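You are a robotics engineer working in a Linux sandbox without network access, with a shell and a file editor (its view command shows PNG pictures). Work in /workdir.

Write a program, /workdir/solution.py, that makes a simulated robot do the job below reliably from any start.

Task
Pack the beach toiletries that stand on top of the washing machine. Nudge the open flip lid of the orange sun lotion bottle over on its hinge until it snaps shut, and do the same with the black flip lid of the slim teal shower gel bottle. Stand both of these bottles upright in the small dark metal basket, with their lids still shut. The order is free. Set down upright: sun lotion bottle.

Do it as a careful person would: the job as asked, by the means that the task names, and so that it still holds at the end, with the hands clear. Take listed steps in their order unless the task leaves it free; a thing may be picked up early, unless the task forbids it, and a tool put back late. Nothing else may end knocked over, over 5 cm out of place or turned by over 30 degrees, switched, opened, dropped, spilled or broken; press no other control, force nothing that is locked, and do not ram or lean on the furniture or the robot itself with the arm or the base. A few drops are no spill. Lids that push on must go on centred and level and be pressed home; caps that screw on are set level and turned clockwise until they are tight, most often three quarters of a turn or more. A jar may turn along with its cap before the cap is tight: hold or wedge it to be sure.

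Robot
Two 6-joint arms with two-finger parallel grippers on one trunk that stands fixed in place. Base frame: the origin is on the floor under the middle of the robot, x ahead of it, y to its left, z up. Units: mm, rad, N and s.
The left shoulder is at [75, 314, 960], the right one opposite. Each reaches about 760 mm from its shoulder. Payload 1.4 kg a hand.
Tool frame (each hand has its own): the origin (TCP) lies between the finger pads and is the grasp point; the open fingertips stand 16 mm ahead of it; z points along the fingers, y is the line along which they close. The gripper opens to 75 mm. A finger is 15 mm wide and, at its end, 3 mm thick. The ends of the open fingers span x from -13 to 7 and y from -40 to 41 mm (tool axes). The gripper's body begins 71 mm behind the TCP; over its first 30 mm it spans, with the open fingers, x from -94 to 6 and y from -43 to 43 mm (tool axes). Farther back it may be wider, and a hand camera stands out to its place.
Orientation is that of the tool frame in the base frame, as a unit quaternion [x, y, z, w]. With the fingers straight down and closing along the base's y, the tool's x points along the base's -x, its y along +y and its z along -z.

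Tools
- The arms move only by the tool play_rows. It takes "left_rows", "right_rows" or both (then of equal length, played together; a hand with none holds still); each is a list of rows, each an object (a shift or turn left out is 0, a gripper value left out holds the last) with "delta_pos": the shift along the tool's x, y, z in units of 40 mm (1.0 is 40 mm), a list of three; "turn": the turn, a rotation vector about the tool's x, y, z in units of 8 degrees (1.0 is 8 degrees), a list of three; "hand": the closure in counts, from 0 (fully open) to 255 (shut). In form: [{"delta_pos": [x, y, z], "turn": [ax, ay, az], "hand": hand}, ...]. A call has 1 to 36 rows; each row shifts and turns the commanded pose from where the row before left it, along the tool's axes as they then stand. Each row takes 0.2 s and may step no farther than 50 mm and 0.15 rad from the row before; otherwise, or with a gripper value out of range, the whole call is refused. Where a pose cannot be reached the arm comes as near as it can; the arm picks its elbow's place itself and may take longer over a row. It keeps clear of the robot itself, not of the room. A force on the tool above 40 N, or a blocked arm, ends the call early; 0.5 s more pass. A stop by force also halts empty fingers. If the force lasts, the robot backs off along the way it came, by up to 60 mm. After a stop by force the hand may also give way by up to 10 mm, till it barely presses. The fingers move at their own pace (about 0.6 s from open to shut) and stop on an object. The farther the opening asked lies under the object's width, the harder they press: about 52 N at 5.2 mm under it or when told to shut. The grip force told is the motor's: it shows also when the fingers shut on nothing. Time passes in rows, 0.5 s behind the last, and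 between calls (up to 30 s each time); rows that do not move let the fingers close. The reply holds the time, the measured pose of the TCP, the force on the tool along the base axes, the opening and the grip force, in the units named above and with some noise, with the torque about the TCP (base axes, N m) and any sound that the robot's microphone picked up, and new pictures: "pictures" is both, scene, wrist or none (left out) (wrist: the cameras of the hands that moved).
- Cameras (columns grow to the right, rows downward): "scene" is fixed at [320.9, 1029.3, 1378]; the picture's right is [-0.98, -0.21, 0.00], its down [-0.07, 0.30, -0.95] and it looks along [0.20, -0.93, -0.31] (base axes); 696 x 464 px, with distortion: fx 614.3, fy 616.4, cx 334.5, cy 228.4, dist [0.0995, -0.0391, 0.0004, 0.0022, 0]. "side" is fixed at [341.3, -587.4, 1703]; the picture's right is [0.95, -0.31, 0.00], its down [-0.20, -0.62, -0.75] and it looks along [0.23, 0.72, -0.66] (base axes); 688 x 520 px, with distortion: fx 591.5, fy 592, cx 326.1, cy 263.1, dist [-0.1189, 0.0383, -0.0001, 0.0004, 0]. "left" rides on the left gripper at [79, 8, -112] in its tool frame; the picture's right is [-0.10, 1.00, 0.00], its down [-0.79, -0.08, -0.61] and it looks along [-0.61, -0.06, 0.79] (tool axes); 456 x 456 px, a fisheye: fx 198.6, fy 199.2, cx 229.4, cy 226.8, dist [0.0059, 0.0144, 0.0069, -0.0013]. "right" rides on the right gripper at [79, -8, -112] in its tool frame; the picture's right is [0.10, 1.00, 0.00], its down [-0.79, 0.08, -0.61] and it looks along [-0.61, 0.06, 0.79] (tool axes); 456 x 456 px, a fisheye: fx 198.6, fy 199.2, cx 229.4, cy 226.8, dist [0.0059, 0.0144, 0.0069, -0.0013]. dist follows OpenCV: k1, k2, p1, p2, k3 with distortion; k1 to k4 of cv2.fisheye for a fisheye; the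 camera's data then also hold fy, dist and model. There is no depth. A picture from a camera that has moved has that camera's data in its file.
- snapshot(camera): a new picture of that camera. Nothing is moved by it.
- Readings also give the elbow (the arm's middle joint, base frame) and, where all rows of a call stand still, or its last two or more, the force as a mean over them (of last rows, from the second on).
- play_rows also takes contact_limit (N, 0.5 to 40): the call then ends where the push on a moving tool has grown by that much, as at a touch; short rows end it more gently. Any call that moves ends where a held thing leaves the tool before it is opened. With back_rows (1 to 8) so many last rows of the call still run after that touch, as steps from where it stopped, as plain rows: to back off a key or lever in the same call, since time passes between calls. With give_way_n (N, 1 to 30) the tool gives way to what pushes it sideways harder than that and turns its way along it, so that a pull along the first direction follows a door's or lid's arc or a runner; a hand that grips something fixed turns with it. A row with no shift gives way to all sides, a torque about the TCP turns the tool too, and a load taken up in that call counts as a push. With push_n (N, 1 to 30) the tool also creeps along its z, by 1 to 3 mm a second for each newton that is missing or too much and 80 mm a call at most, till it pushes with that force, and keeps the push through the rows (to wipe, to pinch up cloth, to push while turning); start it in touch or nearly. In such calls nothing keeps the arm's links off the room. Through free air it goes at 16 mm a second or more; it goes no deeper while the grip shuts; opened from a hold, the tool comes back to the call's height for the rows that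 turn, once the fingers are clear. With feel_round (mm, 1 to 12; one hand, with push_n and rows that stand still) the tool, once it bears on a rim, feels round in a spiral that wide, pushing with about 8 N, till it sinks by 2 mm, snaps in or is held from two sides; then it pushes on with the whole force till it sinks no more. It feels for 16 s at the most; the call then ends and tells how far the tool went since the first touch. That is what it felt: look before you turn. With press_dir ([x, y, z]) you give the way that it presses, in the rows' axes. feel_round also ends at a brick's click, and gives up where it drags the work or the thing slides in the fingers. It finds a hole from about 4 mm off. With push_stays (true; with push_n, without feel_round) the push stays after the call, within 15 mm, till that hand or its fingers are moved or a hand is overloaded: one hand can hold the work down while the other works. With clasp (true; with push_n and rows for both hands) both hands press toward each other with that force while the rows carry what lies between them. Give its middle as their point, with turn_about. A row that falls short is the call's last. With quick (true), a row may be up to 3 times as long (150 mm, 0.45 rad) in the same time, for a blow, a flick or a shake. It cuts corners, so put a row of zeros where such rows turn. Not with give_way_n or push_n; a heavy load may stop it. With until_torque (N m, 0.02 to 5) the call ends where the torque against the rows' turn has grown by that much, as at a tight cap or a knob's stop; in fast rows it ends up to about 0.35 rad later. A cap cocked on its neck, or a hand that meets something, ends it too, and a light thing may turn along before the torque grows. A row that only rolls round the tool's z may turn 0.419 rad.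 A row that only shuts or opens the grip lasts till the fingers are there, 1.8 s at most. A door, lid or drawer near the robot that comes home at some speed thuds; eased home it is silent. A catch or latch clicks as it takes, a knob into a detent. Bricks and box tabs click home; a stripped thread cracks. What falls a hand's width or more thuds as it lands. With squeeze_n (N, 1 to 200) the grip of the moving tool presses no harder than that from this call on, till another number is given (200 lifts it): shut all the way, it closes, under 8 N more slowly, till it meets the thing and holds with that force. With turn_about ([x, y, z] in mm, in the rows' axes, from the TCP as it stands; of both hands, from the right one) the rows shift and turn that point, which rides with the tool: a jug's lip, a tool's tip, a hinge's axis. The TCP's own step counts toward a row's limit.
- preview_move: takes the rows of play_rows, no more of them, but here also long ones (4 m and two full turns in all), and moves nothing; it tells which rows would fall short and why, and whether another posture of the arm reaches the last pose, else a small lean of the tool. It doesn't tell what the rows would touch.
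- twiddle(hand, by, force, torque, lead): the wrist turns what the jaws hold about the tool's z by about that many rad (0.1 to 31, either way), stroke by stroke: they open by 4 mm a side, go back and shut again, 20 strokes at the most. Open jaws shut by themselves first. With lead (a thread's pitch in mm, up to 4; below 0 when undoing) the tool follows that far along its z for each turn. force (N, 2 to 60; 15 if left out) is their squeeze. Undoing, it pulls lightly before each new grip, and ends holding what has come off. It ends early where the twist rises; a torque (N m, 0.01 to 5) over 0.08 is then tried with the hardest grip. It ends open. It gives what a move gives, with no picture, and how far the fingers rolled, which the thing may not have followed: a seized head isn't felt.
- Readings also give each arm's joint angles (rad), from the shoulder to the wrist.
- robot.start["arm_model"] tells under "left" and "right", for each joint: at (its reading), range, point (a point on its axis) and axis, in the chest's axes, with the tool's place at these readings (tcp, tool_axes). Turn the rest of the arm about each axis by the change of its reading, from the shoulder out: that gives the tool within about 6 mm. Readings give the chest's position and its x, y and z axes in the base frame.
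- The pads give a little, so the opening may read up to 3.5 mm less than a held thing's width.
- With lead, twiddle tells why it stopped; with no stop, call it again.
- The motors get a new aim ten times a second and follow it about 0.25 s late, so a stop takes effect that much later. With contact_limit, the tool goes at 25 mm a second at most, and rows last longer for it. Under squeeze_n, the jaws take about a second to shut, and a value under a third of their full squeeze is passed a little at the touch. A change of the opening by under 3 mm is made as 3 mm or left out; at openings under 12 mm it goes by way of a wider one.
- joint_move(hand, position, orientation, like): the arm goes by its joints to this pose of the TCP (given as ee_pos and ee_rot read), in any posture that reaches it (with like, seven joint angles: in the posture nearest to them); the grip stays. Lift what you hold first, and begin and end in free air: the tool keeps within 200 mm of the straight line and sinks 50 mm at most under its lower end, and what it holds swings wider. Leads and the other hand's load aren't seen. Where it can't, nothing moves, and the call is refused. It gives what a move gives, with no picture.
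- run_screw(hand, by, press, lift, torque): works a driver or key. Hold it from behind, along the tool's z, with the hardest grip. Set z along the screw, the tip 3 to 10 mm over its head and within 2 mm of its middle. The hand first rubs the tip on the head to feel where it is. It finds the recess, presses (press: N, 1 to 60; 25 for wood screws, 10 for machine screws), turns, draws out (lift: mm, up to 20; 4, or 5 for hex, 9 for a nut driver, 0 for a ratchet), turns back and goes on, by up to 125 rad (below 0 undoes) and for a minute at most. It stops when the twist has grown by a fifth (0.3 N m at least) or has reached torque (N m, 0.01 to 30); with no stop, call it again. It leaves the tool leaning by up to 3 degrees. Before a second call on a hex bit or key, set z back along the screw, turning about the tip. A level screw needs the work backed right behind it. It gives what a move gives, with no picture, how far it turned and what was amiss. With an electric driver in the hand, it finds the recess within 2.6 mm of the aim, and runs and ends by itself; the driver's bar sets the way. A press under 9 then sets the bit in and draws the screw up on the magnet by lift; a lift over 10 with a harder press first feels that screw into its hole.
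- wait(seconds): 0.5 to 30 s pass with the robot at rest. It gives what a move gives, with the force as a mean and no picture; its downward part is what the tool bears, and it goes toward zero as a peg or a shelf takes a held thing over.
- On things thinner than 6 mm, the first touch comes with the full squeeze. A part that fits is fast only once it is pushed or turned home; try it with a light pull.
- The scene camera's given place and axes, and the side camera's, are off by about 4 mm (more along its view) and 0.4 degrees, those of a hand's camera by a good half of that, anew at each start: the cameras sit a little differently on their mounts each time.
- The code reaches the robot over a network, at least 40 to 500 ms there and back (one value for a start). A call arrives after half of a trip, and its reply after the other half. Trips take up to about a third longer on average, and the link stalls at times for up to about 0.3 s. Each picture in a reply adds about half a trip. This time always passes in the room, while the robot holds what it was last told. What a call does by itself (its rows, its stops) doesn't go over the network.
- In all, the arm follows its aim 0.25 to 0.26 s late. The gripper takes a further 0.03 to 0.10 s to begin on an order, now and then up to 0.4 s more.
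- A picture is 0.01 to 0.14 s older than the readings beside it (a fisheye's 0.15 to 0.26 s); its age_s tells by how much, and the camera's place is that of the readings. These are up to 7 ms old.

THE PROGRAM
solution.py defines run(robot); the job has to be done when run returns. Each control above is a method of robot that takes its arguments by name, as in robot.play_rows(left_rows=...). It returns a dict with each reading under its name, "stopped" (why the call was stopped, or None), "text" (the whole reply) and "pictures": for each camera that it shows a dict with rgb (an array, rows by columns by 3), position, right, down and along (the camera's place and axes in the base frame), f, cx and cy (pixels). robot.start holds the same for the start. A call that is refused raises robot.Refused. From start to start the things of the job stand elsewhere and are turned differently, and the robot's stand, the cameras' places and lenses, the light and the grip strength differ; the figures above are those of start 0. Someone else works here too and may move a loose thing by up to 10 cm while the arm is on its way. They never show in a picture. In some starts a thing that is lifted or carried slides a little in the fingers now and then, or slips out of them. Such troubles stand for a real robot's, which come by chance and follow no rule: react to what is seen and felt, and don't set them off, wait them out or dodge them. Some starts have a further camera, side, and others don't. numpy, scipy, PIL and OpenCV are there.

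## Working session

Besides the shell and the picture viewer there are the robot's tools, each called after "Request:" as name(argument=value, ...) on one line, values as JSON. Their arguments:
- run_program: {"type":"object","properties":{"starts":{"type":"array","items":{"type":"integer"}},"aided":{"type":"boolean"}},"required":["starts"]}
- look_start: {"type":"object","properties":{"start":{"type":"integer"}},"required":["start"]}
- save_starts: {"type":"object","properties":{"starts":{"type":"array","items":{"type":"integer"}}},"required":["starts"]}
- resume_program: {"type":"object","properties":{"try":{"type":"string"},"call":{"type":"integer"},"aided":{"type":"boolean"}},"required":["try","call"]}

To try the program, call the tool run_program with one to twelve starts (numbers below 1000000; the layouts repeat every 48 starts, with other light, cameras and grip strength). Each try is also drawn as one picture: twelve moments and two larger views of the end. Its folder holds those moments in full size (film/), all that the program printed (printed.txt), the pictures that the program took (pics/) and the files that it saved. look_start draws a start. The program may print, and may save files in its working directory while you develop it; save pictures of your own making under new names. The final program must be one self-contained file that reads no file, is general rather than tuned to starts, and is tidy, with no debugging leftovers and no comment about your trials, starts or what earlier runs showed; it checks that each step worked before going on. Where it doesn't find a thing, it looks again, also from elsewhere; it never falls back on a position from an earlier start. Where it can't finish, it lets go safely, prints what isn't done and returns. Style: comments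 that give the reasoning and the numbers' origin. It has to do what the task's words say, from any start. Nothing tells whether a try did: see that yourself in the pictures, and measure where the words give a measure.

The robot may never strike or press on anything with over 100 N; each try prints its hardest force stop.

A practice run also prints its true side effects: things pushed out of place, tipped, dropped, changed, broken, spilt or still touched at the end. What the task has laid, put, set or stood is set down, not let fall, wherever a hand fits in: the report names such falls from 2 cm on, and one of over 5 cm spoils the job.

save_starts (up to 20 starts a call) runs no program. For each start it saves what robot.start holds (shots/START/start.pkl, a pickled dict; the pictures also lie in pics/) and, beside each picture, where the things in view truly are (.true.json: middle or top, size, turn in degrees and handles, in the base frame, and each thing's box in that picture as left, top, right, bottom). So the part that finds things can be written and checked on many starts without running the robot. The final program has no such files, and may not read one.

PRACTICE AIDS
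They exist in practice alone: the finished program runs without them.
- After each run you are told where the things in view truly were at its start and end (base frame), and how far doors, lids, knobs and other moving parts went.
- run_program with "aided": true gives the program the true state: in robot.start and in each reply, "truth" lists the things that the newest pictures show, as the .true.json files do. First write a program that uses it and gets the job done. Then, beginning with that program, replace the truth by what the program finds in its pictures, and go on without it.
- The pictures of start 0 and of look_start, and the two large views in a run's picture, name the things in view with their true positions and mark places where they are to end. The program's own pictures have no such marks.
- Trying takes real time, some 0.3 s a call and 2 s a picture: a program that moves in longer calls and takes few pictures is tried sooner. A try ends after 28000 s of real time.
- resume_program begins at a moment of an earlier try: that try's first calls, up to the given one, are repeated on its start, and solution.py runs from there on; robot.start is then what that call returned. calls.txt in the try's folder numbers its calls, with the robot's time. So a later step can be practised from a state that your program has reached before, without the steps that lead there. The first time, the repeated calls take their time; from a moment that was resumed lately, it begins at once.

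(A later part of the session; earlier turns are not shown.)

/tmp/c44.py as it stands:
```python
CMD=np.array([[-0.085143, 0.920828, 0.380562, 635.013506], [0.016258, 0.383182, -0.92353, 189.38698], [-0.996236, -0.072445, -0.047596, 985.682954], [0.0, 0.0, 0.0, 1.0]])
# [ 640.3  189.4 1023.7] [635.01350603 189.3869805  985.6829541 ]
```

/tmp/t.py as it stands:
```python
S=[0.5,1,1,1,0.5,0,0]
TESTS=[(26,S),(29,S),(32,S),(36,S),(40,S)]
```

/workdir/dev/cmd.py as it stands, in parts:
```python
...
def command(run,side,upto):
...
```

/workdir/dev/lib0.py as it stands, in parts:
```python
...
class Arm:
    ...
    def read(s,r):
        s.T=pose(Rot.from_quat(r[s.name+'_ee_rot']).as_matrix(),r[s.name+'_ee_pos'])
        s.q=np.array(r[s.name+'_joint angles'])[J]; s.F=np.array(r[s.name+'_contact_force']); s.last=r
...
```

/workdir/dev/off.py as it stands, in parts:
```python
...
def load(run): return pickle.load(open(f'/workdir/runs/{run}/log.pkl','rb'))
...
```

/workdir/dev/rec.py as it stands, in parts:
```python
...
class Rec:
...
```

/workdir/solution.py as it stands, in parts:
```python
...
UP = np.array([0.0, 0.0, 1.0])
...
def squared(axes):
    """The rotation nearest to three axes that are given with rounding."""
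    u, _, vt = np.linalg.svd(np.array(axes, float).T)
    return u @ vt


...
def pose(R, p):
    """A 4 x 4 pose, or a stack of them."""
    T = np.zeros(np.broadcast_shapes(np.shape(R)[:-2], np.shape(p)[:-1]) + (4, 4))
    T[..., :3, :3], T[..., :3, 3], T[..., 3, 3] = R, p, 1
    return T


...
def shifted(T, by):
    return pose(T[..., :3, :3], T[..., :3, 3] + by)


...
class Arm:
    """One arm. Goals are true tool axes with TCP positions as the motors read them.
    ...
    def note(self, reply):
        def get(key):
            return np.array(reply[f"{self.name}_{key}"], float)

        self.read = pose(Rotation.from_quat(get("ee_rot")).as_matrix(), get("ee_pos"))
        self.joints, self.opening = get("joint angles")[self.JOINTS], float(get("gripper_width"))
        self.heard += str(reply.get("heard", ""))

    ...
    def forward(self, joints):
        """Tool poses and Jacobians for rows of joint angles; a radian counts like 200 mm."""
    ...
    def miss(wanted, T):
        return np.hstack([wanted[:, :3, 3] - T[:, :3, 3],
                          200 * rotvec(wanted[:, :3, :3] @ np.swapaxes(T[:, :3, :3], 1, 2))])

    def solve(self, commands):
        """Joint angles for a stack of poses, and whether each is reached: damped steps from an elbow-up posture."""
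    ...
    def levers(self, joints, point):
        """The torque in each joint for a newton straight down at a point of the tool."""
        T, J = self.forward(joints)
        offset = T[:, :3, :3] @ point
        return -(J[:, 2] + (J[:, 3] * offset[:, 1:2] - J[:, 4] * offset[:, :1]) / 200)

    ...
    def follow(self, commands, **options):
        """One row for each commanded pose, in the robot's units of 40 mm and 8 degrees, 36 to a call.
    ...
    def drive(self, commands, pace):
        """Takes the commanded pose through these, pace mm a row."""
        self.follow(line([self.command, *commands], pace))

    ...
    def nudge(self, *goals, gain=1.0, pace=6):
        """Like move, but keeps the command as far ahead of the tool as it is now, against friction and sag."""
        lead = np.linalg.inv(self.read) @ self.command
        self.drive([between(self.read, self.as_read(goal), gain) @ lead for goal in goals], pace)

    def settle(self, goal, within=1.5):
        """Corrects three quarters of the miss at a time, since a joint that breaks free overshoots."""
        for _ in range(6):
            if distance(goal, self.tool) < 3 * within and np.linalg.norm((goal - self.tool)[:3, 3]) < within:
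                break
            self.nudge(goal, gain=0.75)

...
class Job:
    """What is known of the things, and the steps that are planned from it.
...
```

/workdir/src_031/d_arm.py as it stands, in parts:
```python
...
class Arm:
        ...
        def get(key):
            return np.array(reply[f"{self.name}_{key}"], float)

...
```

```bash
cd /workdir; cat > dev/t31.py <<'EOF'
import pickle,glob,numpy as np,sys
from scipy.spatial.transform import Rotation as R
out=[]
for f in sorted(glob.glob('/workdir/runs/0[23]*/log.pkl')):
    if int(f.split('/')[3][:3])<22: continue
    try: L=pickle.load(open(f,'rb'))
    except Exception: continue
    for side in('left','right'):
        def rd(r):
            T=np.eye(4); T[:3,:3]=R.from_quat(r[side+'_ee_rot']).as_matrix(); T[:3,3]=r[side+'_ee_pos']; return T
        C=rd(L[0][2]); prev=C
        for i,(n,k,r) in enumerate(L[1:],1):
            Cs=[]
            for row in k.get(side+'_rows',[]):
                S=np.eye(4); S[:3,3]=np.array(row.get('delta_pos',[0,0,0]))*40; S[:3,:3]=R.from_rotvec(np.radians(np.array(row.get('turn',[0,0,0]))*8)).as_matrix(); C=C@S; Cs.append(C)
            if k.get('quick') and Cs:
                P=Cs[2]; d=np.linalg.norm((P-prev)[:3,3]); a=np.linalg.norm(R.from_matrix(prev[:3,:3].T@P[:3,:3]).as_rotvec())
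                m=(rd(r)-prev)[:3,3]
                out.append((d,a,(r['stopped'] or '')[11:60],'click' in str(r.get('heard','')),f.split('/')[3],i,m.round(1)))
            if r.get('stopped') and side+'_rows' in k: C=rd(r)
            if r.get(side+'_ee_pos') is not None: prev=rd(r)
out.sort(key=lambda o:-o[0])
pickle.dump(out,open('/tmp/pulses.pkl','wb'))
for o in out[:75]: print('%.0f %.2f'%o[:2],o[2][:5]+o[2][-14:],*o[3:])
print(len(out),'least blocked',min(o[0] for o in out if o[2]))
EOF
python3 dev/t31.py
```

```text
331 0.93 row 4ked (hand on s True 028_start34 44 [-15.5   2.2   1. ]
328 0.92 row 4ked (hand on s False 034_start130 45 [-11.2   3.9   1.4]
313 0.84 row 4ked (hand on s False 034_start130 47 [-10.9   1.6   0.7]
295 0.85 row 5ked (hand on s False 028_start34 42 [5.1 0.5 1.8]
286 0.82 row 5ked (hand on s False 034_start130 43 [ 2.5 -0.5  0.3]
284 0.83  True 030_start104 101 [-1.7  1.6 -3.4]
272 0.74  True 024_start18 534 [ 2.7 -1.7 -2.4]
269 0.80  True 028_start23 43 [-1.2  0.4 -3.6]
266 0.83  True 024_start8 74 [ 1.4 -0.3 -3. ]
266 0.79  True 025_start8 85 [-3.2 -0.9 -2.2]
258 0.70  True 025_start18 75 [ 1.8  2.7 -2.8]
256 0.79 row 4cked (hand on  True 024_start6 76 [4.2 3.4 3.1]
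254 0.70  True 029_start66 82 [ 1.7 -1.  -2.7]
254 0.72  True 028_start35 73 [ 3.9 -1.5 -2.4]
253 0.86 row 5cked (hand on  True 024_start25 225 [2.7 1.8 1.9]
248 0.79 row 4ked (hand on s True 028_start24 45 [-1.7  0.5  1.3]
243 0.78 row 4ked (hand on s True 030_start98 55 [3.2 2.3 3.4]
241 0.78 row 5ked (hand on s False 023_start0 612 [ 2.2 -0.3  9.6]
240 0.84 row 4ked (hand on s False 034_start128 47 [-8.8 -1.6  3.9]
240 0.67  False 028_start34 40 [0.9 3.6 0. ]
238 0.84 row 5ked (hand on s True 030_start102 54 [-4.1 -1.6  1.5]
236 0.66  False 034_start130 41 [-1.4  3.8  0.2]
235 0.68  False 024_start8 73 [-2.8 -0.4  0.7]
235 0.69  True 029_start56 81 [-0.2 -1.2 -2.9]
231 0.67  True 025_start11 79 [ 0.9  0.5 -2. ]
231 0.78 row 5ked (hand on s True 024_start6 36 [ 2.  -0.4  0.3]
228 0.66  False 030_start104 99 [ 5.4 -1.4  0.2]
227 0.73  True 030_start96 96 [-0.1 -2.2 -2.7]
224 0.64  True 028_start31 42 [ 2.5 -1.3 -2.4]
224 0.79  False 034_start128 49 [  1.6  -0.1 -15.2]
223 0.65  True 029_start59 73 [ 1.5  1.6 -1.3]
220 0.80 row 4ked (hand on s True 030_start103 52 [0.5 1.2 3.7]
219 0.64  False 028_start23 41 [0.9 1.1 0.1]
217 0.69  True 028_start30 87 [-1.3 -2.9 -2.9]
216 0.65  False 025_start8 83 [-0.8 -0.1 -0.2]
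216 0.67 row 5ked (hand on s False 023_start0 715 [-0.4  0.   7.6]
215 0.69  True 028_start28 85 [-0.7  1.4 -2.4]
215 0.71  False 024_start25 224 [ 0.9 -0.7 -0.2]
214 0.68  False 024_start6 75 [-1.9 -3.3 -0.5]
212 0.58  False 024_start18 533 [1.1 1.5 0. ]
212 0.68 row 5ked (hand on s False 028_start24 43 [1.  1.4 5.3]
210 0.62  True 033_start119 40 [ 0.3  1.9 -1.6]
208 0.64 row 5ked (hand on s False 023_start0 664 [-0.6  1.   6.7]
208 0.67 row 5ked (hand on s False 030_start98 53 [ 0.6 -1.2  3.5]
208 0.61  True 034_start119 38 [-1.2 -0.5 -2.3]
208 0.68 row 5ked (hand on s True 027_start22 41 [0.6 1.4 3.7]
207 0.73 row 5ked (hand on s False 034_start128 45 [-2.7 -0.9  1.1]
202 0.81 row 5ked (hand on s True 025_start1 43 [-1.1  1.  -1.1]
202 0.70  False 030_start102 52 [ 1.7 -1.1  0.1]
202 0.62  False 023_start0 611 [-0.6  0.   0.2]
202 0.69  True 034_start119 79 [-0.2 -2.3 -2.4]
200 0.70  True 033_start119 81 [-1.4  0.7 -2. ]
198 0.60  True 030_start102 105 [ 2.   0.2 -2.7]
197 0.67  False 024_start6 35 [-0.8 -1.4 -0.2]
196 0.64  True 028_start26 84 [-0.2  0.4 -2.3]
194 0.50  False 025_start18 73 [-0.1 -1.6  0. ]
194 0.76 row 5ked (hand on s True 022_start0 38 [-0.5  0.  -1. ]
193 0.55  False 028_start35 71 [-1.6  1.6  0.1]
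192 0.75 row 5ked (hand on s True 022_start4 40 [-0.1  1.  -1.2]
192 0.70 row 5ked (hand on s True 029_start66 42 [-0.4 -0.2 -0.8]
191 0.51  False 029_start66 80 [-0.2  1.6  0.4]
190 0.67 row 5ked (hand on s False 030_start103 50 [-1.3  1.6  0.8]
187 0.61  False 030_start96 94 [-1.4 -0.6  0.3]
186 0.52  True 027_start20 36 [-1.7 -1.1 -3. ]
186 0.77 row 5ked (hand on s True 028_start30 45 [-2.4 -0.7 -3. ]
184 0.54  False 024_start8 72 [-0.5  1.1 -0.5]
184 0.63 row 6ked (hand on s True 030_start105 50 [-1.4 -4.1 -1.9]
183 0.57  True 034_start126 78 [ 1.5 -0.8 -2. ]
183 0.51  False 028_start34 38 [ 1.1  2.  -0.3]
182 0.51  True 029_start79 75 [-1.   0.1 -2.7]
181 0.69  True 022_start3 36 [-0.3  1.5 -2. ]
181 0.59  True 028_start29 78 [ 2.1  0.3 -1.9]
180 0.69 row 6ked (hand on s True 030_start99 39 [-1.1  1.2 -0.8]
180 0.68 row 6 tool passed i True 029_start3 40 [-1.2  1.  -0.6]
180 0.69  True 023_start3 35 [-1.1 -0.2 -2.3]
403 least blocked 134.57515012530763
```

```bash
cd /workdir; cat > dev/e8.py <<'EOF'

LOGF=open('detail.txt','w')
Job.log=lambda *a: None
def run(robot):
    robot=Rec(robot); A=Arm(robot,'left'); pad=np.array([7,0,-28.])
    A.command=pose(squared(CMD[:3,:3].T),CMD[:3,3]); aims=A.solve(A.command[None])[0]; touch=A.read.copy()
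    def st(tag):
        t=robot.truth['sun lotion bottle']; r=robot.log[-1][2]
        print(tag,r['time'],'miss',A.miss(touch[None],A.read[None])[0].round(1),'lead',(A.solve(A.command[None])[0][0]-A.joints).round(2),'F',r['left_contact_force'],'lid',robot.truth['orange sun lotion bottle flip lid']['now'],robot.truth['orange sun lotion bottle flip lid']['centre'],'tilt',t['tilt'],r.get('heard',''),(r['stopped'] or '')[:60])
    lever=A.levers(A.joints[None],pad)/A.STIFFNESS
    for force in (6,12,16,20,23,26,29,32,35):
        with contextlib.suppress(Setback):
            A.follow(A.forward(aims+force*lever)[0],quick=True)
        st(force)
        if robot.log[-1][2]['stopped'] or 'click' in A.heard: break
EOF
cat src/[a-z]*.py dev/rec.py /tmp/c44.py dev/e8.py > solution.py
```

```text
(no output)
```

Request:
resume_program(try="034_start128", call=44, aided=true)

```text
start 128: the program ran to its end; ended at 55 s after 3 calls; force stops 0; side effects: sun lotion bottle flip is still touched; picture: runs/038_start128/film.png
truly, at the start (base frame, mm): orange sun lotion bottle flip lid middle [661.0, 211.0, 1016.0], turned to 80.0 degrees (shut 0.0, open 150.0); teal shower gel bottle flip lid middle [652.0, -154.0, 1036.0], turned to 80.0 degrees (shut 0.0, open 150.0); sun lotion bottle middle [647.0, 214.0, 926.0], turned -102.0 degrees; top basket top [685.0, -21.0, 854.0], turned -90.0 degrees; shower gel bottle middle [653.0, -140.0, 936.0], turned 175.0 degrees; washing machine start button middle [544.0, -275.0, 760.0], slid to -0.0 (shut 0.0, open 2.0); washing machine power button middle [544.0, -170.0, 760.0], slid to -0.0 (shut 0.0, open 2.0); tumble dryer water tank middle [598.0, -462.0, 768.0], slid to 0.0 (shut 0.0, open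 200.0); washing machine soap drawer middle [627.0, 166.0, 770.0], slid to 0.0 (shut 0.0, open 200.0); washing machine program dial middle [536.0, -15.0, 776.0], turned to 0.0 degrees (shut 0.0, open 315.0); tumble dryer program dial middle [516.0, -645.0, 776.0], turned to 0.0 degrees (shut 0.0, open 315.0); wire basket middle [685.0, -22.0, 902.0], turned -90.0 degrees
truly, at the end (base frame, mm): orange sun lotion bottle flip lid middle [647.0, 214.0, 1008.0], turned to 8.1 degrees (shut 0.0, open 150.0); teal shower gel bottle flip lid middle [652.0, -154.0, 1036.0], turned to 80.0 degrees (shut 0.0, open 150.0); sun lotion bottle middle [647.0, 214.0, 926.0], turned -103.0 degrees; top basket top [685.0, -21.0, 854.0], turned -90.0 degrees; shower gel bottle middle [653.0, -140.0, 936.0], turned 175.0 degrees; laundry liquid bottle cap middle [830.0, 150.0, 1043.0], turned -90.0 degrees; laundry liquid bottle middle [830.0, 150.0, 950.0], turned -90.0 degrees; washing machine soap drawer middle [627.0, 166.0, 770.0], slid to 0.0 (shut 0.0, open 200.0); fabric conditioner bottle cap middle [830.0, 10.0, 1043.0], turned -90.0 degrees; wire basket middle [685.0, -22.0, 902.0], turned -90.0 degrees; fabric conditioner bottle middle [830.0, 10.0, 950.0], turned -90.0 degrees; washing machine program dial middle [536.0, -15.0, 776.0], turned to 0.0 degrees (shut 0.0, open 315.0); washing machine start button middle [544.0, -275.0, 760.0], slid to -0.0 (shut 0.0, open 2.0); washing machine power button middle [544.0, -170.0, 760.0], slid to -0.0 (shut 0.0, open 2.0)
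truly, parts that move: orange sun lotion bottle flip lid turns from 0 (shut) to 150 (open) degrees: 80 at the start, 6.6 to 80 on the way, 8.1 at the end; teal shower gel bottle flip lid turns from 0 (shut) to 150 (open) degrees: 80 at the start, 80 to 80 on the way, 80 at the end; washing machine start button slides from 0 (shut) to 2 (open) mm: -0 at the start, -0 to -0 on the way, -0 at the end; washing machine power button slides from 0 (shut) to 2 (open) mm: -0 at the start, -0 to -0 on the way, -0 at the end; tumble dryer water tank slides from 0 (shut) to 200 (open) mm: 0 at the start, 0 to 0 on the way, 0 at the end; washing machine soap drawer slides from 0 (shut) to 200 (open) mm: 0 at the start, 0 to 0 on the way, 0 at the end; washing machine program dial turns from 0 (shut) to 315 (open) degrees: 0 at the start, 0 to 0 on the way, 0 at the end; tumble dryer program dial turns from 0 (shut) to 315 (open) degrees: 0 at the start, 0 to 0 on the way, 0 at the end
6 52.6 miss [-0.1  0.4  1.8  0.2 -0.2 -0.2] lead [-0.    0.08  0.05  0.13  0.01  0.  ] F [1.9, 0.6, 10.4] lid 7.1 [647.0, 214.0, 1007.0] tilt 0  
12 53.5 miss [ 0.  -0.1  5.4  0.4 -3.  -0.3] lead [-0.    0.11  0.08  0.19  0.01  0.  ] F [0.0, -0.8, 16.3] lid 6.6 [647.0, 214.0, 1007.0] tilt 0  
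16 54.9 miss [-0.9  0.8 -4.6  0.1  7.8  0. ] lead [-0.  0. -0. -0. -0.  0.] F [1.1, 0.5, 2.4] lid 8.1 [647.0, 214.0, 1008.0] tilt 0  stopped in row 1 (left hand): the arm was blocked (hand on s
```

```bash
cd /workdir; cat > dev/e8.py <<'EOF'

LOGF=open('detail.txt','w')
Job.log=lambda *a: None
def run(robot):
    robot=Rec(robot); A=Arm(robot,'left'); pad=np.array([7,0,-28.])
    A.command=pose(squared(CMD[:3,:3].T),CMD[:3,3]); aims=A.solve(A.command[None])[0]; touch=A.read.copy()
    def st(tag):
        t=robot.truth['sun lotion bottle']; r=robot.log[-1][2]
        print(tag,r['time'],'miss',A.miss(touch[None],A.read[None])[0].round(1),'F',r['left_contact_force'],'lid',robot.truth['orange sun lotion bottle flip lid']['now'],robot.truth['orange sun lotion bottle flip lid']['centre'],'tilt',t['tilt'],r.get('heard',''),(r['stopped'] or '')[:60])
    for force,shape in TESTS:
        lead=force*A.levers(A.joints[None],pad)/A.STIFFNESS
        with contextlib.suppress(Setback):
            A.drive(A.forward(aims)[0],10)
            A.follow(A.forward(aims+np.c_[shape]*lead)[0],quick=True)
        st(f'{force} {shape}')
        if 'click' in A.heard or np.linalg.norm((A.read-touch)[:3,3])>8: break
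EOF
echo 'S=[0.5,1,1,0.5,0,0]
TESTS=[(26,S),(29,S),(32,S),(36,S),(40,S)]' > /tmp/t.py
cat src/[a-z]*.py dev/rec.py /tmp/c44.py /tmp/t.py dev/e8.py > solution.py
```

```text
(no output)
```

Request:
resume_program(try="034_start128", call=44, aided=true)

```text
start 128: the program ran to its end; ended at 59 s after 6 calls; force stops 0; side effects: sun lotion bottle flip is still touched; picture: runs/039_start128/film.png
truly, at the start (base frame, mm): orange sun lotion bottle flip lid middle [661.0, 211.0, 1016.0], turned to 80.0 degrees (shut 0.0, open 150.0); teal shower gel bottle flip lid middle [652.0, -154.0, 1036.0], turned to 80.0 degrees (shut 0.0, open 150.0); sun lotion bottle middle [647.0, 214.0, 926.0], turned -102.0 degrees; top basket top [685.0, -21.0, 854.0], turned -90.0 degrees; shower gel bottle middle [653.0, -140.0, 936.0], turned 175.0 degrees; washing machine start button middle [544.0, -275.0, 760.0], slid to -0.0 (shut 0.0, open 2.0); washing machine power button middle [544.0, -170.0, 760.0], slid to -0.0 (shut 0.0, open 2.0); tumble dryer water tank middle [598.0, -462.0, 768.0], slid to 0.0 (shut 0.0, open 200.0); washing machine soap drawer middle [627.0, 166.0, 770.0], slid to 0.0 (shut 0.0, open 200.0); washing machine program dial middle [536.0, -15.0, 776.0], turned to 0.0 degrees (shut 0.0, open 315.0); tumble dryer program dial middle [516.0, -645.0, 776.0], turned to 0.0 degrees (shut 0.0, open 315.0); wire basket middle [685.0, -22.0, 902.0], turned -90.0 degrees
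truly, at the end (base frame, mm): orange sun lotion bottle flip lid middle [644.0, 218.0, 1008.0], turned to 7.7 degrees (shut 0.0, open 150.0); teal shower gel bottle flip lid middle [652.0, -154.0, 1036.0], turned to 80.0 degrees (shut 0.0, open 150.0); sun lotion bottle middle [645.0, 217.0, 926.0], turned -105.0 degrees; top basket top [685.0, -21.0, 854.0], turned -90.0 degrees; shower gel bottle middle [653.0, -140.0, 936.0], turned 175.0 degrees; laundry liquid bottle cap middle [830.0, 150.0, 1043.0], turned -90.0 degrees; laundry liquid bottle middle [830.0, 150.0, 950.0], turned -90.0 degrees; washing machine soap drawer middle [627.0, 166.0, 770.0], slid to 0.0 (shut 0.0, open 200.0); fabric conditioner bottle cap middle [830.0, 10.0, 1043.0], turned -90.0 degrees; wire basket middle [685.0, -22.0, 902.0], turned -90.0 degrees; fabric conditioner bottle middle [830.0, 10.0, 950.0], turned -90.0 degrees; washing machine program dial middle [536.0, -15.0, 776.0], turned to 0.0 degrees (shut 0.0, open 315.0); washing machine start button middle [544.0, -275.0, 760.0], slid to -0.0 (shut 0.0, open 2.0); washing machine power button middle [544.0, -170.0, 760.0], slid to -0.0 (shut 0.0, open 2.0)
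truly, parts that move: orange sun lotion bottle flip lid turns from 0 (shut) to 150 (open) degrees: 80 at the start, 7.3 to 80 on the way, 7.7 at the end; teal shower gel bottle flip lid turns from 0 (shut) to 150 (open) degrees: 80 at the start, 80 to 80 on the way, 80 at the end; washing machine start button slides from 0 (shut) to 2 (open) mm: -0 at the start, -0 to -0 on the way, -0 at the end; washing machine power button slides from 0 (shut) to 2 (open) mm: -0 at the start, -0 to -0 on the way, -0 at the end; tumble dryer water tank slides from 0 (shut) to 200 (open) mm: 0 at the start, 0 to 0 on the way, 0 at the end; washing machine soap drawer slides from 0 (shut) to 200 (open) mm: 0 at the start, 0 to 0 on the way, 0 at the end; washing machine program dial turns from 0 (shut) to 315 (open) degrees: 0 at the start, 0 to 0 on the way, 0 at the end; tumble dryer program dial turns from 0 (shut) to 315 (open) degrees: 0 at the start, 0 to 0 on the way, 0 at the end
26 [0.5, 1, 1, 0.5, 0, 0] 54.4 miss [ 0.2 -0.1 -0.3  0.2  1.3 -0.4] F [-3.5, -0.3, 3.9] lid 7.5 [647.0, 214.0, 1008.0] tilt 0  
29 [0.5, 1, 1, 0.5, 0, 0] 56.4 miss [ 2.9  0.9 -1.   0.8  0.1  0.8] F [-7.4, -1.0, 3.3] lid 7.7 [645.0, 214.0, 1008.0] tilt 1  stopped in row 4 (left hand): the arm was blocked (hand on s
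32 [0.5, 1, 1, 0.5, 0, 0] 59.1 miss [11.3  0.4 -0.7  0.4  0.7  3.5] F [-9.0, -1.4, 2.7] lid 7.8 [644.0, 218.0, 1008.0] tilt 2  stopped in row 4 (left hand): the arm was blocked (hand on s
```

```bash
cd /workdir; cat > dev/e8.py <<'EOF'

LOGF=open('detail.txt','w')
Job.log=lambda *a: None
def run(robot):
    robot=Rec(robot); A=Arm(robot,'left'); pad=np.array([7,0,-28.])
    A.command=pose(squared(CMD[:3,:3].T),CMD[:3,3]); touch=A.read.copy(); hinge=np.array([0.975,-0.22,0])
    def st(tag):
        t=robot.truth['sun lotion bottle']; r=robot.log[-1][2]; d=(A.read-touch)[:3,3]
        print(tag,'at %.1f z %.1f'%(d@hinge,d[2]),'F',r['left_contact_force'],'lid',robot.truth['orange sun lotion bottle flip lid']['now'],robot.truth['orange sun lotion bottle flip lid']['centre'],'tilt',t['tilt'],r.get('heard',''),(r['stopped'] or '')[:60])
    for dy in (12,8,4,0,-3,-6,-9):
        A.drive([shifted(A.read,12*UP)],10)
        A.settle(shifted(touch,dy*hinge+9*UP),1)
        A.nudge(shifted(touch,dy*hinge+5*UP)); A.nudge(shifted(touch,dy*hinge+1*UP))
        aims=A.solve(A.command[None])[0]; lever=A.levers(A.joints[None],pad)/A.STIFFNESS
        for f in (2,4,7,10):
            A.drive(A.forward(aims+f*lever)[0],10)
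            if f==4: st(f'{dy} {f}')
            if np.linalg.norm((A.read-touch)[:3,3]-dy*hinge)>11: break
        st(f'{dy} {f}')
        A.drive(A.forward(aims)[0],10)
EOF
cat src/[a-z]*.py dev/rec.py /tmp/c44.py dev/e8.py > solution.py
```

```text
(no output)
```

Request:
resume_program(try="034_start128", call=44, aided=true)

```text
start 128: the program ran to its end; ended at 139 s after 85 calls; force stops 0; side effects: none; picture: runs/040_start128/film.png
truly, at the start (base frame, mm): orange sun lotion bottle flip lid middle [661.0, 211.0, 1016.0], turned to 80.0 degrees (shut 0.0, open 150.0); teal shower gel bottle flip lid middle [652.0, -154.0, 1036.0], turned to 80.0 degrees (shut 0.0, open 150.0); sun lotion bottle middle [647.0, 214.0, 926.0], turned -102.0 degrees; top basket top [685.0, -21.0, 854.0], turned -90.0 degrees; shower gel bottle middle [653.0, -140.0, 936.0], turned 175.0 degrees; washing machine start button middle [544.0, -275.0, 760.0], slid to -0.0 (shut 0.0, open 2.0); washing machine power button middle [544.0, -170.0, 760.0], slid to -0.0 (shut 0.0, open 2.0); tumble dryer water tank middle [598.0, -462.0, 768.0], slid to 0.0 (shut 0.0, open 200.0); washing machine soap drawer middle [627.0, 166.0, 770.0], slid to 0.0 (shut 0.0, open 200.0); washing machine program dial middle [536.0, -15.0, 776.0], turned to 0.0 degrees (shut 0.0, open 315.0); tumble dryer program dial middle [516.0, -645.0, 776.0], turned to 0.0 degrees (shut 0.0, open 315.0); wire basket middle [685.0, -22.0, 902.0], turned -90.0 degrees
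truly, at the end (base frame, mm): orange sun lotion bottle flip lid middle [647.0, 214.0, 1008.0], turned to 8.1 degrees (shut 0.0, open 150.0); teal shower gel bottle flip lid middle [652.0, -154.0, 1036.0], turned to 80.0 degrees (shut 0.0, open 150.0); sun lotion bottle middle [647.0, 214.0, 926.0], turned -103.0 degrees; top basket top [685.0, -21.0, 854.0], turned -90.0 degrees; shower gel bottle middle [653.0, -140.0, 936.0], turned 175.0 degrees; laundry liquid bottle cap middle [830.0, 150.0, 1043.0], turned -90.0 degrees; laundry liquid bottle middle [830.0, 150.0, 950.0], turned -90.0 degrees; washing machine soap drawer middle [627.0, 166.0, 770.0], slid to 0.0 (shut 0.0, open 200.0); fabric conditioner bottle cap middle [830.0, 10.0, 1043.0], turned -90.0 degrees; wire basket middle [685.0, -22.0, 902.0], turned -90.0 degrees; fabric conditioner bottle middle [830.0, 10.0, 950.0], turned -90.0 degrees; washing machine program dial middle [536.0, -15.0, 776.0], turned to 0.0 degrees (shut 0.0, open 315.0); washing machine start button middle [544.0, -275.0, 760.0], slid to -0.0 (shut 0.0, open 2.0); washing machine power button middle [544.0, -170.0, 760.0], slid to -0.0 (shut 0.0, open 2.0)
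truly, parts that move: orange sun lotion bottle flip lid turns from 0 (shut) to 150 (open) degrees: 80 at the start, 6.9 to 80 on the way, 8.1 at the end; teal shower gel bottle flip lid turns from 0 (shut) to 150 (open) degrees: 80 at the start, 80 to 80 on the way, 80 at the end; washing machine start button slides from 0 (shut) to 2 (open) mm: -0 at the start, -0 to -0 on the way, -0 at the end; washing machine power button slides from 0 (shut) to 2 (open) mm: -0 at the start, -0 to -0 on the way, -0 at the end; tumble dryer water tank slides from 0 (shut) to 200 (open) mm: 0 at the start, 0 to 0 on the way, 0 at the end; washing machine soap drawer slides from 0 (shut) to 200 (open) mm: 0 at the start, 0 to 0 on the way, 0 at the end; washing machine program dial turns from 0 (shut) to 315 (open) degrees: 0 at the start, 0 to 0 on the way, 0 at the end; tumble dryer program dial turns from 0 (shut) to 315 (open) degrees: 0 at the start, 0 to 0 on the way, 0 at the end
12 4 at 11.9 z 1.2 F [4.3, 1.2, 5.6] lid 7.6 [647.0, 214.0, 1008.0] tilt 0  
12 10 at 12.0 z -1.8 F [-0.2, 0.9, 10.9] lid 6.9 [647.0, 214.0, 1007.0] tilt 0  
8 4 at 6.6 z 1.3 F [-1.1, 0.3, 4.6] lid 7.9 [647.0, 214.0, 1008.0] tilt 0  
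8 10 at 6.9 z -1.1 F [-1.3, -0.5, 7.3] lid 7.1 [647.0, 214.0, 1007.0] tilt 0  
4 4 at 2.0 z 1.3 F [1.5, 0.2, 4.6] lid 7.8 [647.0, 214.0, 1008.0] tilt 0  
4 10 at 2.2 z -1.4 F [-1.2, 0.6, 9.6] lid 7.1 [647.0, 214.0, 1007.0] tilt 0  
0 4 at -0.8 z 1.7 F [3.9, 0.6, 3.5] lid 7.7 [647.0, 214.0, 1008.0] tilt 0  
0 10 at -1.2 z -0.8 F [2.0, -0.3, 8.0] lid 7.2 [647.0, 214.0, 1008.0] tilt 0  
-3 4 at -5.0 z 1.3 F [-1.0, -0.7, 4.2] lid 7.7 [647.0, 214.0, 1008.0] tilt 0  
-3 10 at -5.5 z -1.4 F [-4.6, -1.8, 8.4] lid 7.3 [647.0, 214.0, 1008.0] tilt 0  
-6 4 at -7.7 z 1.4 F [2.5, 0.9, 3.9] lid 7.8 [647.0, 214.0, 1008.0] tilt 0  
-6 10 at -7.8 z -0.7 F [0.4, 0.3, 6.6] lid 7.2 [647.0, 214.0, 1008.0] tilt 0  
-9 4 at -10.4 z 1.3 F [-1.3, -0.9, 2.8] lid 7.8 [647.0, 214.0, 1008.0] tilt 0  
-9 10 at -10.1 z -1.2 F [0.7, -0.5, 8.0] lid 7.3 [647.0, 214.0, 1007.0] tilt 0
```

```bash
cd /workdir; cat > dev/e8.py <<'EOF'

LOGF=open('detail.txt','w')
Job.log=lambda *a: None
def run(robot):
    robot=Rec(robot); A=Arm(robot,'left'); pad=np.array([7,0,-28.])
    A.command=pose(squared(CMD[:3,:3].T),CMD[:3,3]); aims=A.solve(A.command[None])[0]; touch=A.read.copy()
    def st(tag):
        t=robot.truth['sun lotion bottle']; r=robot.log[-1][2]
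        print(tag,r['time'],'miss',A.miss(touch[None],A.read[None])[0].round(1),'lead',(A.solve(A.command[None])[0][0]-A.joints).round(2),'F',r['left_contact_force'],r['left_wrist_torque'],'lid',robot.truth['orange sun lotion bottle flip lid']['now'],robot.truth['orange sun lotion bottle flip lid']['centre'],'tilt',t['tilt'],r.get('heard',''),(r['stopped'] or '')[:60])
    lever=A.levers(A.joints[None],pad)/A.STIFFNESS
    for force in (6,9,29):
        with contextlib.suppress(Setback):
            A.follow(A.forward(aims+force*lever)[0],quick=True)
        st(force)
        if robot.log[-1][2]['stopped'] or 'click' in A.heard: break
    for k in range(3):
        A.note(robot.wait(seconds=0.5)); st('wait')
EOF
cat src/[a-z]*.py dev/rec.py /tmp/c44.py dev/e8.py > solution.py
```

```text
(no output)
```

Request:
resume_program(try="034_start128", call=44, aided=true)

```text
start 128: the program ran to its end; ended at 57 s after 6 calls; force stops 0; side effects: sun lotion bottle flip is still touched; picture: runs/041_start128/film.png
truly, at the start (base frame, mm): orange sun lotion bottle flip lid middle [661.0, 211.0, 1016.0], turned to 80.0 degrees (shut 0.0, open 150.0); teal shower gel bottle flip lid middle [652.0, -154.0, 1036.0], turned to 80.0 degrees (shut 0.0, open 150.0); sun lotion bottle middle [647.0, 214.0, 926.0], turned -102.0 degrees; top basket top [685.0, -21.0, 854.0], turned -90.0 degrees; shower gel bottle middle [653.0, -140.0, 936.0], turned 175.0 degrees; washing machine start button middle [544.0, -275.0, 760.0], slid to -0.0 (shut 0.0, open 2.0); washing machine power button middle [544.0, -170.0, 760.0], slid to -0.0 (shut 0.0, open 2.0); tumble dryer water tank middle [598.0, -462.0, 768.0], slid to 0.0 (shut 0.0, open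 200.0); washing machine soap drawer middle [627.0, 166.0, 770.0], slid to 0.0 (shut 0.0, open 200.0); washing machine program dial middle [536.0, -15.0, 776.0], turned to 0.0 degrees (shut 0.0, open 315.0); tumble dryer program dial middle [516.0, -645.0, 776.0], turned to 0.0 degrees (shut 0.0, open 315.0); wire basket middle [685.0, -22.0, 902.0], turned -90.0 degrees
truly, at the end (base frame, mm): orange sun lotion bottle flip lid middle [647.0, 214.0, 1007.0], turned to 6.8 degrees (shut 0.0, open 150.0); teal shower gel bottle flip lid middle [652.0, -154.0, 1036.0], turned to 80.0 degrees (shut 0.0, open 150.0); sun lotion bottle middle [647.0, 214.0, 926.0], turned -103.0 degrees; top basket top [685.0, -21.0, 854.0], turned -90.0 degrees; shower gel bottle middle [653.0, -140.0, 936.0], turned 175.0 degrees; laundry liquid bottle cap middle [830.0, 150.0, 1043.0], turned -90.0 degrees; laundry liquid bottle middle [830.0, 150.0, 950.0], turned -90.0 degrees; washing machine soap drawer middle [627.0, 166.0, 770.0], slid to 0.0 (shut 0.0, open 200.0); fabric conditioner bottle cap middle [830.0, 10.0, 1043.0], turned -90.0 degrees; wire basket middle [685.0, -22.0, 902.0], turned -90.0 degrees; fabric conditioner bottle middle [830.0, 10.0, 950.0], turned -90.0 degrees; washing machine program dial middle [536.0, -15.0, 776.0], turned to 0.0 degrees (shut 0.0, open 315.0); washing machine start button middle [544.0, -275.0, 760.0], slid to -0.0 (shut 0.0, open 2.0); washing machine power button middle [544.0, -170.0, 760.0], slid to -0.0 (shut 0.0, open 2.0)
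truly, parts that move: orange sun lotion bottle flip lid turns from 0 (shut) to 150 (open) degrees: 80 at the start, 6.8 to 80 on the way, 6.8 at the end; teal shower gel bottle flip lid turns from 0 (shut) to 150 (open) degrees: 80 at the start, 80 to 80 on the way, 80 at the end; washing machine start button slides from 0 (shut) to 2 (open) mm: -0 at the start, -0 to -0 on the way, -0 at the end; washing machine power button slides from 0 (shut) to 2 (open) mm: -0 at the start, -0 to -0 on the way, -0 at the end; tumble dryer water tank slides from 0 (shut) to 200 (open) mm: 0 at the start, 0 to 0 on the way, 0 at the end; washing machine soap drawer slides from 0 (shut) to 200 (open) mm: 0 at the start, 0 to 0 on the way, 0 at the end; washing machine program dial turns from 0 (shut) to 315 (open) degrees: 0 at the start, 0 to 0 on the way, 0 at the end; tumble dryer program dial turns from 0 (shut) to 315 (open) degrees: 0 at the start, 0 to 0 on the way, 0 at the end
6 52.6 miss [-0.1  0.4  1.8  0.2 -0.2 -0.2] lead [-0.    0.08  0.05  0.13  0.01  0.  ] F [1.9, 0.6, 10.4] [0.12, 0.13, -0.07] lid 7.1 [647.0, 214.0, 1007.0] tilt 0  
9 53.4 miss [-0.2  0.4  3.9  0.2 -1.8 -0.6] lead [-0.    0.09  0.07  0.16  0.01  0.  ] F [1.9, -0.5, 13.6] [0.16, 0.15, -0.06] lid 6.9 [647.0, 214.0, 1007.0] tilt 0  
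29 53.4 miss [-0.2  0.4  3.9  0.2 -1.8 -0.6] lead [-0.    0.09  0.07  0.16  0.01  0.  ] F [1.9, -0.5, 13.6] [0.16, 0.15, -0.06] lid 6.9 [647.0, 214.0, 1007.0] tilt 0  
wait 54.4 miss [-0.1  0.4  4.   0.2 -2.2 -0.3] lead [-0.    0.09  0.07  0.16  0.01  0.  ] F [1.3, -0.1, 13.6] [0.15, 0.17, -0.13] lid 6.8 [647.0, 214.0, 1007.0] tilt 0  
wait 55.5 miss [-0.1  0.4  4.   0.2 -2.2 -0.3] lead [-0.    0.09  0.07  0.16  0.01  0.  ] F [-0.1, -0.2, 14.2] [0.12, 0.18, -0.1] lid 6.8 [647.0, 214.0, 1007.0] tilt 0  
wait 56.5 miss [-0.1  0.4  4.   0.2 -2.2 -0.3] lead [-0.    0.09  0.07  0.16  0.01  0.  ] F [0.7, -1.0, 13.6] [0.15, 0.19, -0.11] lid 6.8 [647.0, 214.0, 1007.0] tilt 0
```

```bash
cd /workdir; sed -i 's/for force in (6,9,29):/for force in (6,10,28):/; s/with contextlib.suppress(Setback):/try:/; s/^        st(force)/        except Setback as e: print(e)\n        st(force)/' dev/e8.py; cat src/[a-z]*.py dev/rec.py /tmp/c44.py dev/e8.py > solution.py; tail -14 solution.py
```

```text
    robot=Rec(robot); A=Arm(robot,'left'); pad=np.array([7,0,-28.])
    A.command=pose(squared(CMD[:3,:3].T),CMD[:3,3]); aims=A.solve(A.command[None])[0]; touch=A.read.copy()
    def st(tag):
        t=robot.truth['sun lotion bottle']; r=robot.log[-1][2]
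        print(tag,r['time'],'miss',A.miss(touch[None],A.read[None])[0].round(1),'lead',(A.solve(A.command[None])[0][0]-A.joints).round(2),'F',r['left_contact_force'],r['left_wrist_torque'],'lid',robot.truth['orange sun lotion bottle flip lid']['now'],robot.truth['orange sun lotion bottle flip lid']['centre'],'tilt',t['tilt'],r.get('heard',''),(r['stopped'] or '')[:60])
    lever=A.levers(A.joints[None],pad)/A.STIFFNESS
    for force in (6,10,28):
        try:
            A.follow(A.forward(aims+force*lever)[0],quick=True)
        except Setback as e: print(e)
        st(force)
        if robot.log[-1][2]['stopped'] or 'click' in A.heard: break
    for k in range(3):
        A.note(robot.wait(seconds=0.5)); st('wait')
```

Request:
resume_program(try="034_start128", call=44, aided=true)

```text
start 128: the program ran to its end; ended at 58 s after 6 calls; force stops 0; side effects: sun lotion bottle flip is still touched; picture: runs/042_start128/film.png
truly, at the start (base frame, mm): orange sun lotion bottle flip lid middle [661.0, 211.0, 1016.0], turned to 80.0 degrees (shut 0.0, open 150.0); teal shower gel bottle flip lid middle [652.0, -154.0, 1036.0], turned to 80.0 degrees (shut 0.0, open 150.0); sun lotion bottle middle [647.0, 214.0, 926.0], turned -102.0 degrees; top basket top [685.0, -21.0, 854.0], turned -90.0 degrees; shower gel bottle middle [653.0, -140.0, 936.0], turned 175.0 degrees; washing machine start button middle [544.0, -275.0, 760.0], slid to -0.0 (shut 0.0, open 2.0); washing machine power button middle [544.0, -170.0, 760.0], slid to -0.0 (shut 0.0, open 2.0); tumble dryer water tank middle [598.0, -462.0, 768.0], slid to 0.0 (shut 0.0, open 200.0); washing machine soap drawer middle [627.0, 166.0, 770.0], slid to 0.0 (shut 0.0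, open 200.0); washing machine program dial middle [536.0, -15.0, 776.0], turned to 0.0 degrees (shut 0.0, open 315.0); tumble dryer program dial middle [516.0, -645.0, 776.0], turned to 0.0 degrees (shut 0.0, open 315.0); wire basket middle [685.0, -22.0, 902.0], turned -90.0 degrees
truly, at the end (base frame, mm): orange sun lotion bottle flip lid middle [652.0, 213.0, 1008.0], turned to 7.8 degrees (shut 0.0, open 150.0); teal shower gel bottle flip lid middle [652.0, -154.0, 1036.0], turned to 80.0 degrees (shut 0.0, open 150.0); sun lotion bottle middle [649.0, 214.0, 926.0], turned -103.0 degrees; top basket top [685.0, -21.0, 854.0], turned -90.0 degrees; shower gel bottle middle [653.0, -140.0, 936.0], turned 175.0 degrees; laundry liquid bottle cap middle [830.0, 150.0, 1043.0], turned -90.0 degrees; laundry liquid bottle middle [830.0, 150.0, 950.0], turned -90.0 degrees; washing machine soap drawer middle [627.0, 166.0, 770.0], slid to 0.0 (shut 0.0, open 200.0); fabric conditioner bottle cap middle [830.0, 10.0, 1043.0], turned -90.0 degrees; wire basket middle [685.0, -22.0, 902.0], turned -90.0 degrees; fabric conditioner bottle middle [830.0, 10.0, 950.0], turned -90.0 degrees; washing machine program dial middle [536.0, -15.0, 776.0], turned to 0.0 degrees (shut 0.0, open 315.0); washing machine start button middle [544.0, -275.0, 760.0], slid to -0.0 (shut 0.0, open 2.0); washing machine power button middle [544.0, -170.0, 760.0], slid to -0.0 (shut 0.0, open 2.0)
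truly, parts that move: orange sun lotion bottle flip lid turns from 0 (shut) to 150 (open) degrees: 80 at the start, 6.8 to 80 on the way, 7.8 at the end; teal shower gel bottle flip lid turns from 0 (shut) to 150 (open) degrees: 80 at the start, 80 to 80 on the way, 80 at the end; washing machine start button slides from 0 (shut) to 2 (open) mm: -0 at the start, -0 to -0 on the way, -0 at the end; washing machine power button slides from 0 (shut) to 2 (open) mm: -0 at the start, -0 to -0 on the way, -0 at the end; tumble dryer water tank slides from 0 (shut) to 200 (open) mm: 0 at the start, 0 to 0 on the way, 0 at the end; washing machine soap drawer slides from 0 (shut) to 200 (open) mm: 0 at the start, 0 to 0 on the way, 0 at the end; washing machine program dial turns from 0 (shut) to 315 (open) degrees: 0 at the start, 0 to 0 on the way, 0 at the end; tumble dryer program dial turns from 0 (shut) to 315 (open) degrees: 0 at the start, 0 to 0 on the way, 0 at the end
6 52.6 miss [-0.1  0.4  1.8  0.2 -0.2 -0.2] lead [-0.    0.08  0.05  0.13  0.01  0.  ] F [1.9, 0.6, 10.4] [0.12, 0.13, -0.07] lid 7.1 [647.0, 214.0, 1007.0] tilt 0  
10 53.4 miss [ 0.3  0.2  4.3  1.2 -2.8 -0.3] lead [-0.    0.1   0.07  0.18  0.01 -0.01] F [1.5, -0.4, 15.0] [0.22, 0.16, -0.06] lid 6.8 [647.0, 214.0, 1007.0] tilt 0  
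the left arm was stopped in row 1 (left hand): the arm was blocked (hand on something outside)
28 54.5 miss [ 4.8  1.6 -0.9  0.9  2.4  0.2] lead [-0.  0. -0. -0.  0.  0.] F [-10.9, -1.3, 6.6] [-0.31, -0.2, -0.04] lid 7.3 [652.0, 214.0, 1008.0] tilt 2  stopped in row 1 (left hand): the arm was blocked (hand on s
wait 55.6 miss [ 4.9  1.9 -1.4  0.8  0.1  0.8] lead [-0.    0.    0.01 -0.02  0.    0.  ] F [-7.6, -0.8, 2.1] [0.02, -0.08, 0.03] lid 7.8 [652.0, 214.0, 1008.0] tilt 2  
wait 56.6 miss [ 4.9  2.  -1.4  0.9  0.4  0.2] lead [-0.    0.    0.01 -0.02  0.    0.  ] F [-7.4, -1.2, 2.4] [0.03, -0.11, 0.02] lid 7.8 [652.0, 213.0, 1008.0] tilt 2  
wait 57.7 miss [ 4.9  2.  -1.4  1.  -0.   0.6] lead [-0.    0.    0.01 -0.03  0.    0.  ] F [-7.1, -1.5, 2.4] [0.0, -0.14, -0.01] lid 7.8 [652.0, 213.0, 1008.0] tilt 2
```

```bash
cd /workdir; cat > dev/t32.py <<'EOF'
import pickle,numpy as np
out=pickle.load(open('/tmp/pulses.pkl','rb')); cache={}
rows=[]
for d,a,stop,click,run,i,m in out:
    if d<170: continue
    if run not in cache: cache[run]=pickle.load(open(f'/workdir/runs/{run}/log.pkl','rb'))
    L=cache[run]; side='left' if 'left_rows' in L[i][1] else 'right'; p=np.array(L[i][2][side+'_ee_pos'])
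    def lid(j):
        ls=[t for t in L[j][2].get('truth',[]) or [] if 'flip lid' in t['name'] and np.linalg.norm(np.array(t['centre'])-p)<70]
        return ls[0] if ls else None
    a0,a1=lid(i-1),lid(i)
    if not a0 or not a1: continue
    lip=np.array(a0['handles'][0][:2])-a0['pivot'][:2]; lip/=np.linalg.norm(lip); db=np.array(a1['centre'][:2])-a0['centre'][:2]
    if np.linalg.norm(m[:2])>2.5 or np.linalg.norm(db)>1.5:
        print(run,i,side[0],'%.0f'%d,'B' if stop else '-','C' if click else '-','lip',lip.round(1),'hand',m[:2],'toward lip %.1f'%(m[:2]@lip),'lid moved',db,'toward lip %.1f'%(db@lip))
EOF
python3 dev/t32.py
```

```text
028_start34 44 l 331 B C lip [0. 1.] hand [-15.5   2.2] toward lip 1.6 lid moved [-32.  -1.] toward lip -2.1
034_start130 45 l 328 B - lip [0. 1.] hand [-11.2   3.9] toward lip 3.5 lid moved [-30.   0.] toward lip -1.1
034_start130 47 l 313 B - lip [0. 1.] hand [-10.9   1.6] toward lip 1.2 lid moved [-14.   0.] toward lip -0.5
028_start34 42 l 295 B - lip [0.1 1. ] hand [5.1 0.5] toward lip 0.9 lid moved [ 9. -5.] toward lip -4.3
034_start130 43 l 286 B - lip [0. 1.] hand [ 2.5 -0.5] toward lip -0.4 lid moved [ 0. -2.] toward lip -2.0
024_start18 534 r 272 - C lip [-1.   0.3] hand [ 2.7 -1.7] toward lip -3.0 lid moved [1. 0.] toward lip -1.0
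024_start8 74 r 266 - C lip [-0.9  0.4] hand [ 1.4 -0.3] toward lip -1.4 lid moved [ 2. -1.] toward lip -2.2
025_start8 85 r 266 - C lip [-0.9  0.4] hand [-3.2 -0.9] toward lip 2.5 lid moved [-3.  0.] toward lip 2.7
025_start18 75 r 258 - C lip [-0.3  1. ] hand [1.8 2.7] toward lip 2.1 lid moved [3. 2.] toward lip 1.0
024_start6 76 r 256 B C lip [0.5 0.8] hand [4.2 3.4] toward lip 5.1 lid moved [ 0. -1.] toward lip -0.8
029_start66 82 r 254 - C lip [-0.3  1. ] hand [ 1.7 -1. ] toward lip -1.5 lid moved [2. 1.] toward lip 0.4
028_start35 73 r 254 - C lip [-1. -0.] hand [ 3.9 -1.5] toward lip -3.8 lid moved [ 4. -1.] toward lip -4.0
024_start25 225 r 253 B C lip [-0.7 -0.7] hand [2.7 1.8] toward lip -3.2 lid moved [-1. -2.] toward lip 2.1
028_start24 45 l 248 B C lip [0.5 0.9] hand [-1.7  0.5] toward lip -0.5 lid moved [-10.  -1.] toward lip -6.1
030_start98 55 l 243 B C lip [-0.1  1. ] hand [3.2 2.3] toward lip 1.9 lid moved [1. 2.] toward lip 1.9
023_start0 612 l 241 B - lip [ 0.1 -1. ] hand [ 2.2 -0.3] toward lip 0.5 lid moved [-2.  4.] toward lip -4.2
034_start128 47 l 240 B - lip [-1.   0.2] hand [-8.8 -1.6] toward lip 8.2 lid moved [10. -4.] toward lip -10.6
028_start34 40 l 240 - - lip [0. 1.] hand [0.9 3.6] toward lip 3.6 lid moved [1. 3.] toward lip 3.0
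030_start102 54 l 238 B C lip [-0.8 -0.5] hand [-4.1 -1.6] toward lip 4.3 lid moved [8. 6.] toward lip -10.0
034_start130 41 l 236 - - lip [0.1 1. ] hand [-1.4  3.8] toward lip 3.7 lid moved [-1.  2.] toward lip 1.9
024_start8 73 r 235 - - lip [-0.9  0.4] hand [-2.8 -0.4] toward lip 2.4 lid moved [-2.  1.] toward lip 2.2
025_start11 79 r 231 - C lip [-0.9 -0.5] hand [0.9 0.5] toward lip -1.0 lid moved [2. 1.] toward lip -2.2
030_start104 99 r 228 - - lip [-0.9  0.4] hand [ 5.4 -1.4] toward lip -5.5 lid moved [5. 0.] toward lip -4.5
028_start31 42 l 224 - C lip [1.  0.2] hand [ 2.5 -1.3] toward lip 2.2 lid moved [2. 1.] toward lip 2.1
029_start59 73 r 223 - C lip [-0.9 -0.5] hand [1.5 1.6] toward lip -2.1 lid moved [2. 0.] toward lip -1.7
030_start103 52 l 220 B C lip [-0.3  0.9] hand [0.5 1.2] toward lip 1.0 lid moved [-2.  1.] toward lip 1.6
028_start30 87 r 217 - C lip [-0.2 -1. ] hand [-1.3 -2.9] toward lip 3.1 lid moved [ 0. -2.] toward lip 2.0
023_start0 715 l 216 B - lip [ 0.1 -1. ] hand [-0.4  0. ] toward lip -0.1 lid moved [-5.  2.] toward lip -2.7
028_start28 85 r 215 - C lip [ 0.3 -1. ] hand [-0.7  1.4] toward lip -1.5 lid moved [-1.  2.] toward lip -2.2
024_start6 75 r 214 - - lip [0.5 0.8] hand [-1.9 -3.3] toward lip -3.8 lid moved [-2. -2.] toward lip -2.8
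024_start18 533 r 212 - - lip [-1.   0.3] hand [1.1 1.5] toward lip -0.7 lid moved [2. 0.] toward lip -1.9
023_start0 664 l 208 B - lip [ 0.1 -1. ] hand [-0.6  1. ] toward lip -1.1 lid moved [2. 0.] toward lip 0.2
030_start98 53 l 208 B - lip [-0.1  1. ] hand [ 0.6 -1.2] toward lip -1.3 lid moved [-1. -2.] toward lip -1.9
034_start128 45 l 207 B - lip [-1.   0.2] hand [-2.7 -0.9] toward lip 2.4 lid moved [1. 0.] toward lip -1.0
030_start102 52 l 202 - - lip [-0.8 -0.5] hand [ 1.7 -1.1] toward lip -0.8 lid moved [2. 0.] toward lip -1.7
030_start102 105 r 198 - C lip [0.5 0.8] hand [2.  0.2] toward lip 1.2 lid moved [2. 1.] toward lip 1.9
027_start20 36 l 186 - C lip [0.2 1. ] hand [-1.7 -1.1] toward lip -1.4 lid moved [-2. -3.] toward lip -3.4
030_start105 50 l 184 B C lip [0.7 0.7] hand [-1.4 -4.1] toward lip -3.9 lid moved [-6. -3.] toward lip -6.4
034_start126 78 r 183 - C lip [-0.2 -1. ] hand [ 1.5 -0.8] toward lip 0.5 lid moved [ 2. -1.] toward lip 0.5
028_start29 78 r 181 - C lip [-1.  -0.1] hand [2.1 0.3] toward lip -2.1 lid moved [2. 1.] toward lip -2.1
030_start99 39 l 180 B C lip [ 0.9 -0.4] hand [-1.1  1.2] toward lip -1.5 lid moved [ 2. -1.] toward lip 2.2
029_start3 40 l 180 B C lip [ 0.9 -0.4] hand [-1.2  1. ] toward lip -1.5 lid moved [ 7. -2.] toward lip 7.2
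023_start3 35 l 180 - C lip [ 0.9 -0.4] hand [-1.1 -0.2] toward lip -0.9 lid moved [-2.  0.] toward lip -1.8
029_start79 36 l 179 - C lip [1.  0.2] hand [3.2 0.8] toward lip 3.3 lid moved [3. 1.] toward lip 3.1
030_start104 48 l 177 - C lip [ 0.4 -0.9] hand [ 1.8 -1.9] toward lip 2.4 lid moved [ 1. -1.] toward lip 1.3
029_start80 39 l 176 - C lip [-1.   0.2] hand [-5.1 -1. ] toward lip 4.8 lid moved [-4.  0.] toward lip 3.9
030_start104 97 r 174 - - lip [-0.9  0.4] hand [-3.9  2.1] toward lip 4.4 lid moved [-3.  1.] toward lip 3.1
029_start56 39 l 171 - C lip [ 0.4 -0.9] hand [-2.1  0.8] toward lip -1.5 lid moved [0. 3.] toward lip -2.8
```

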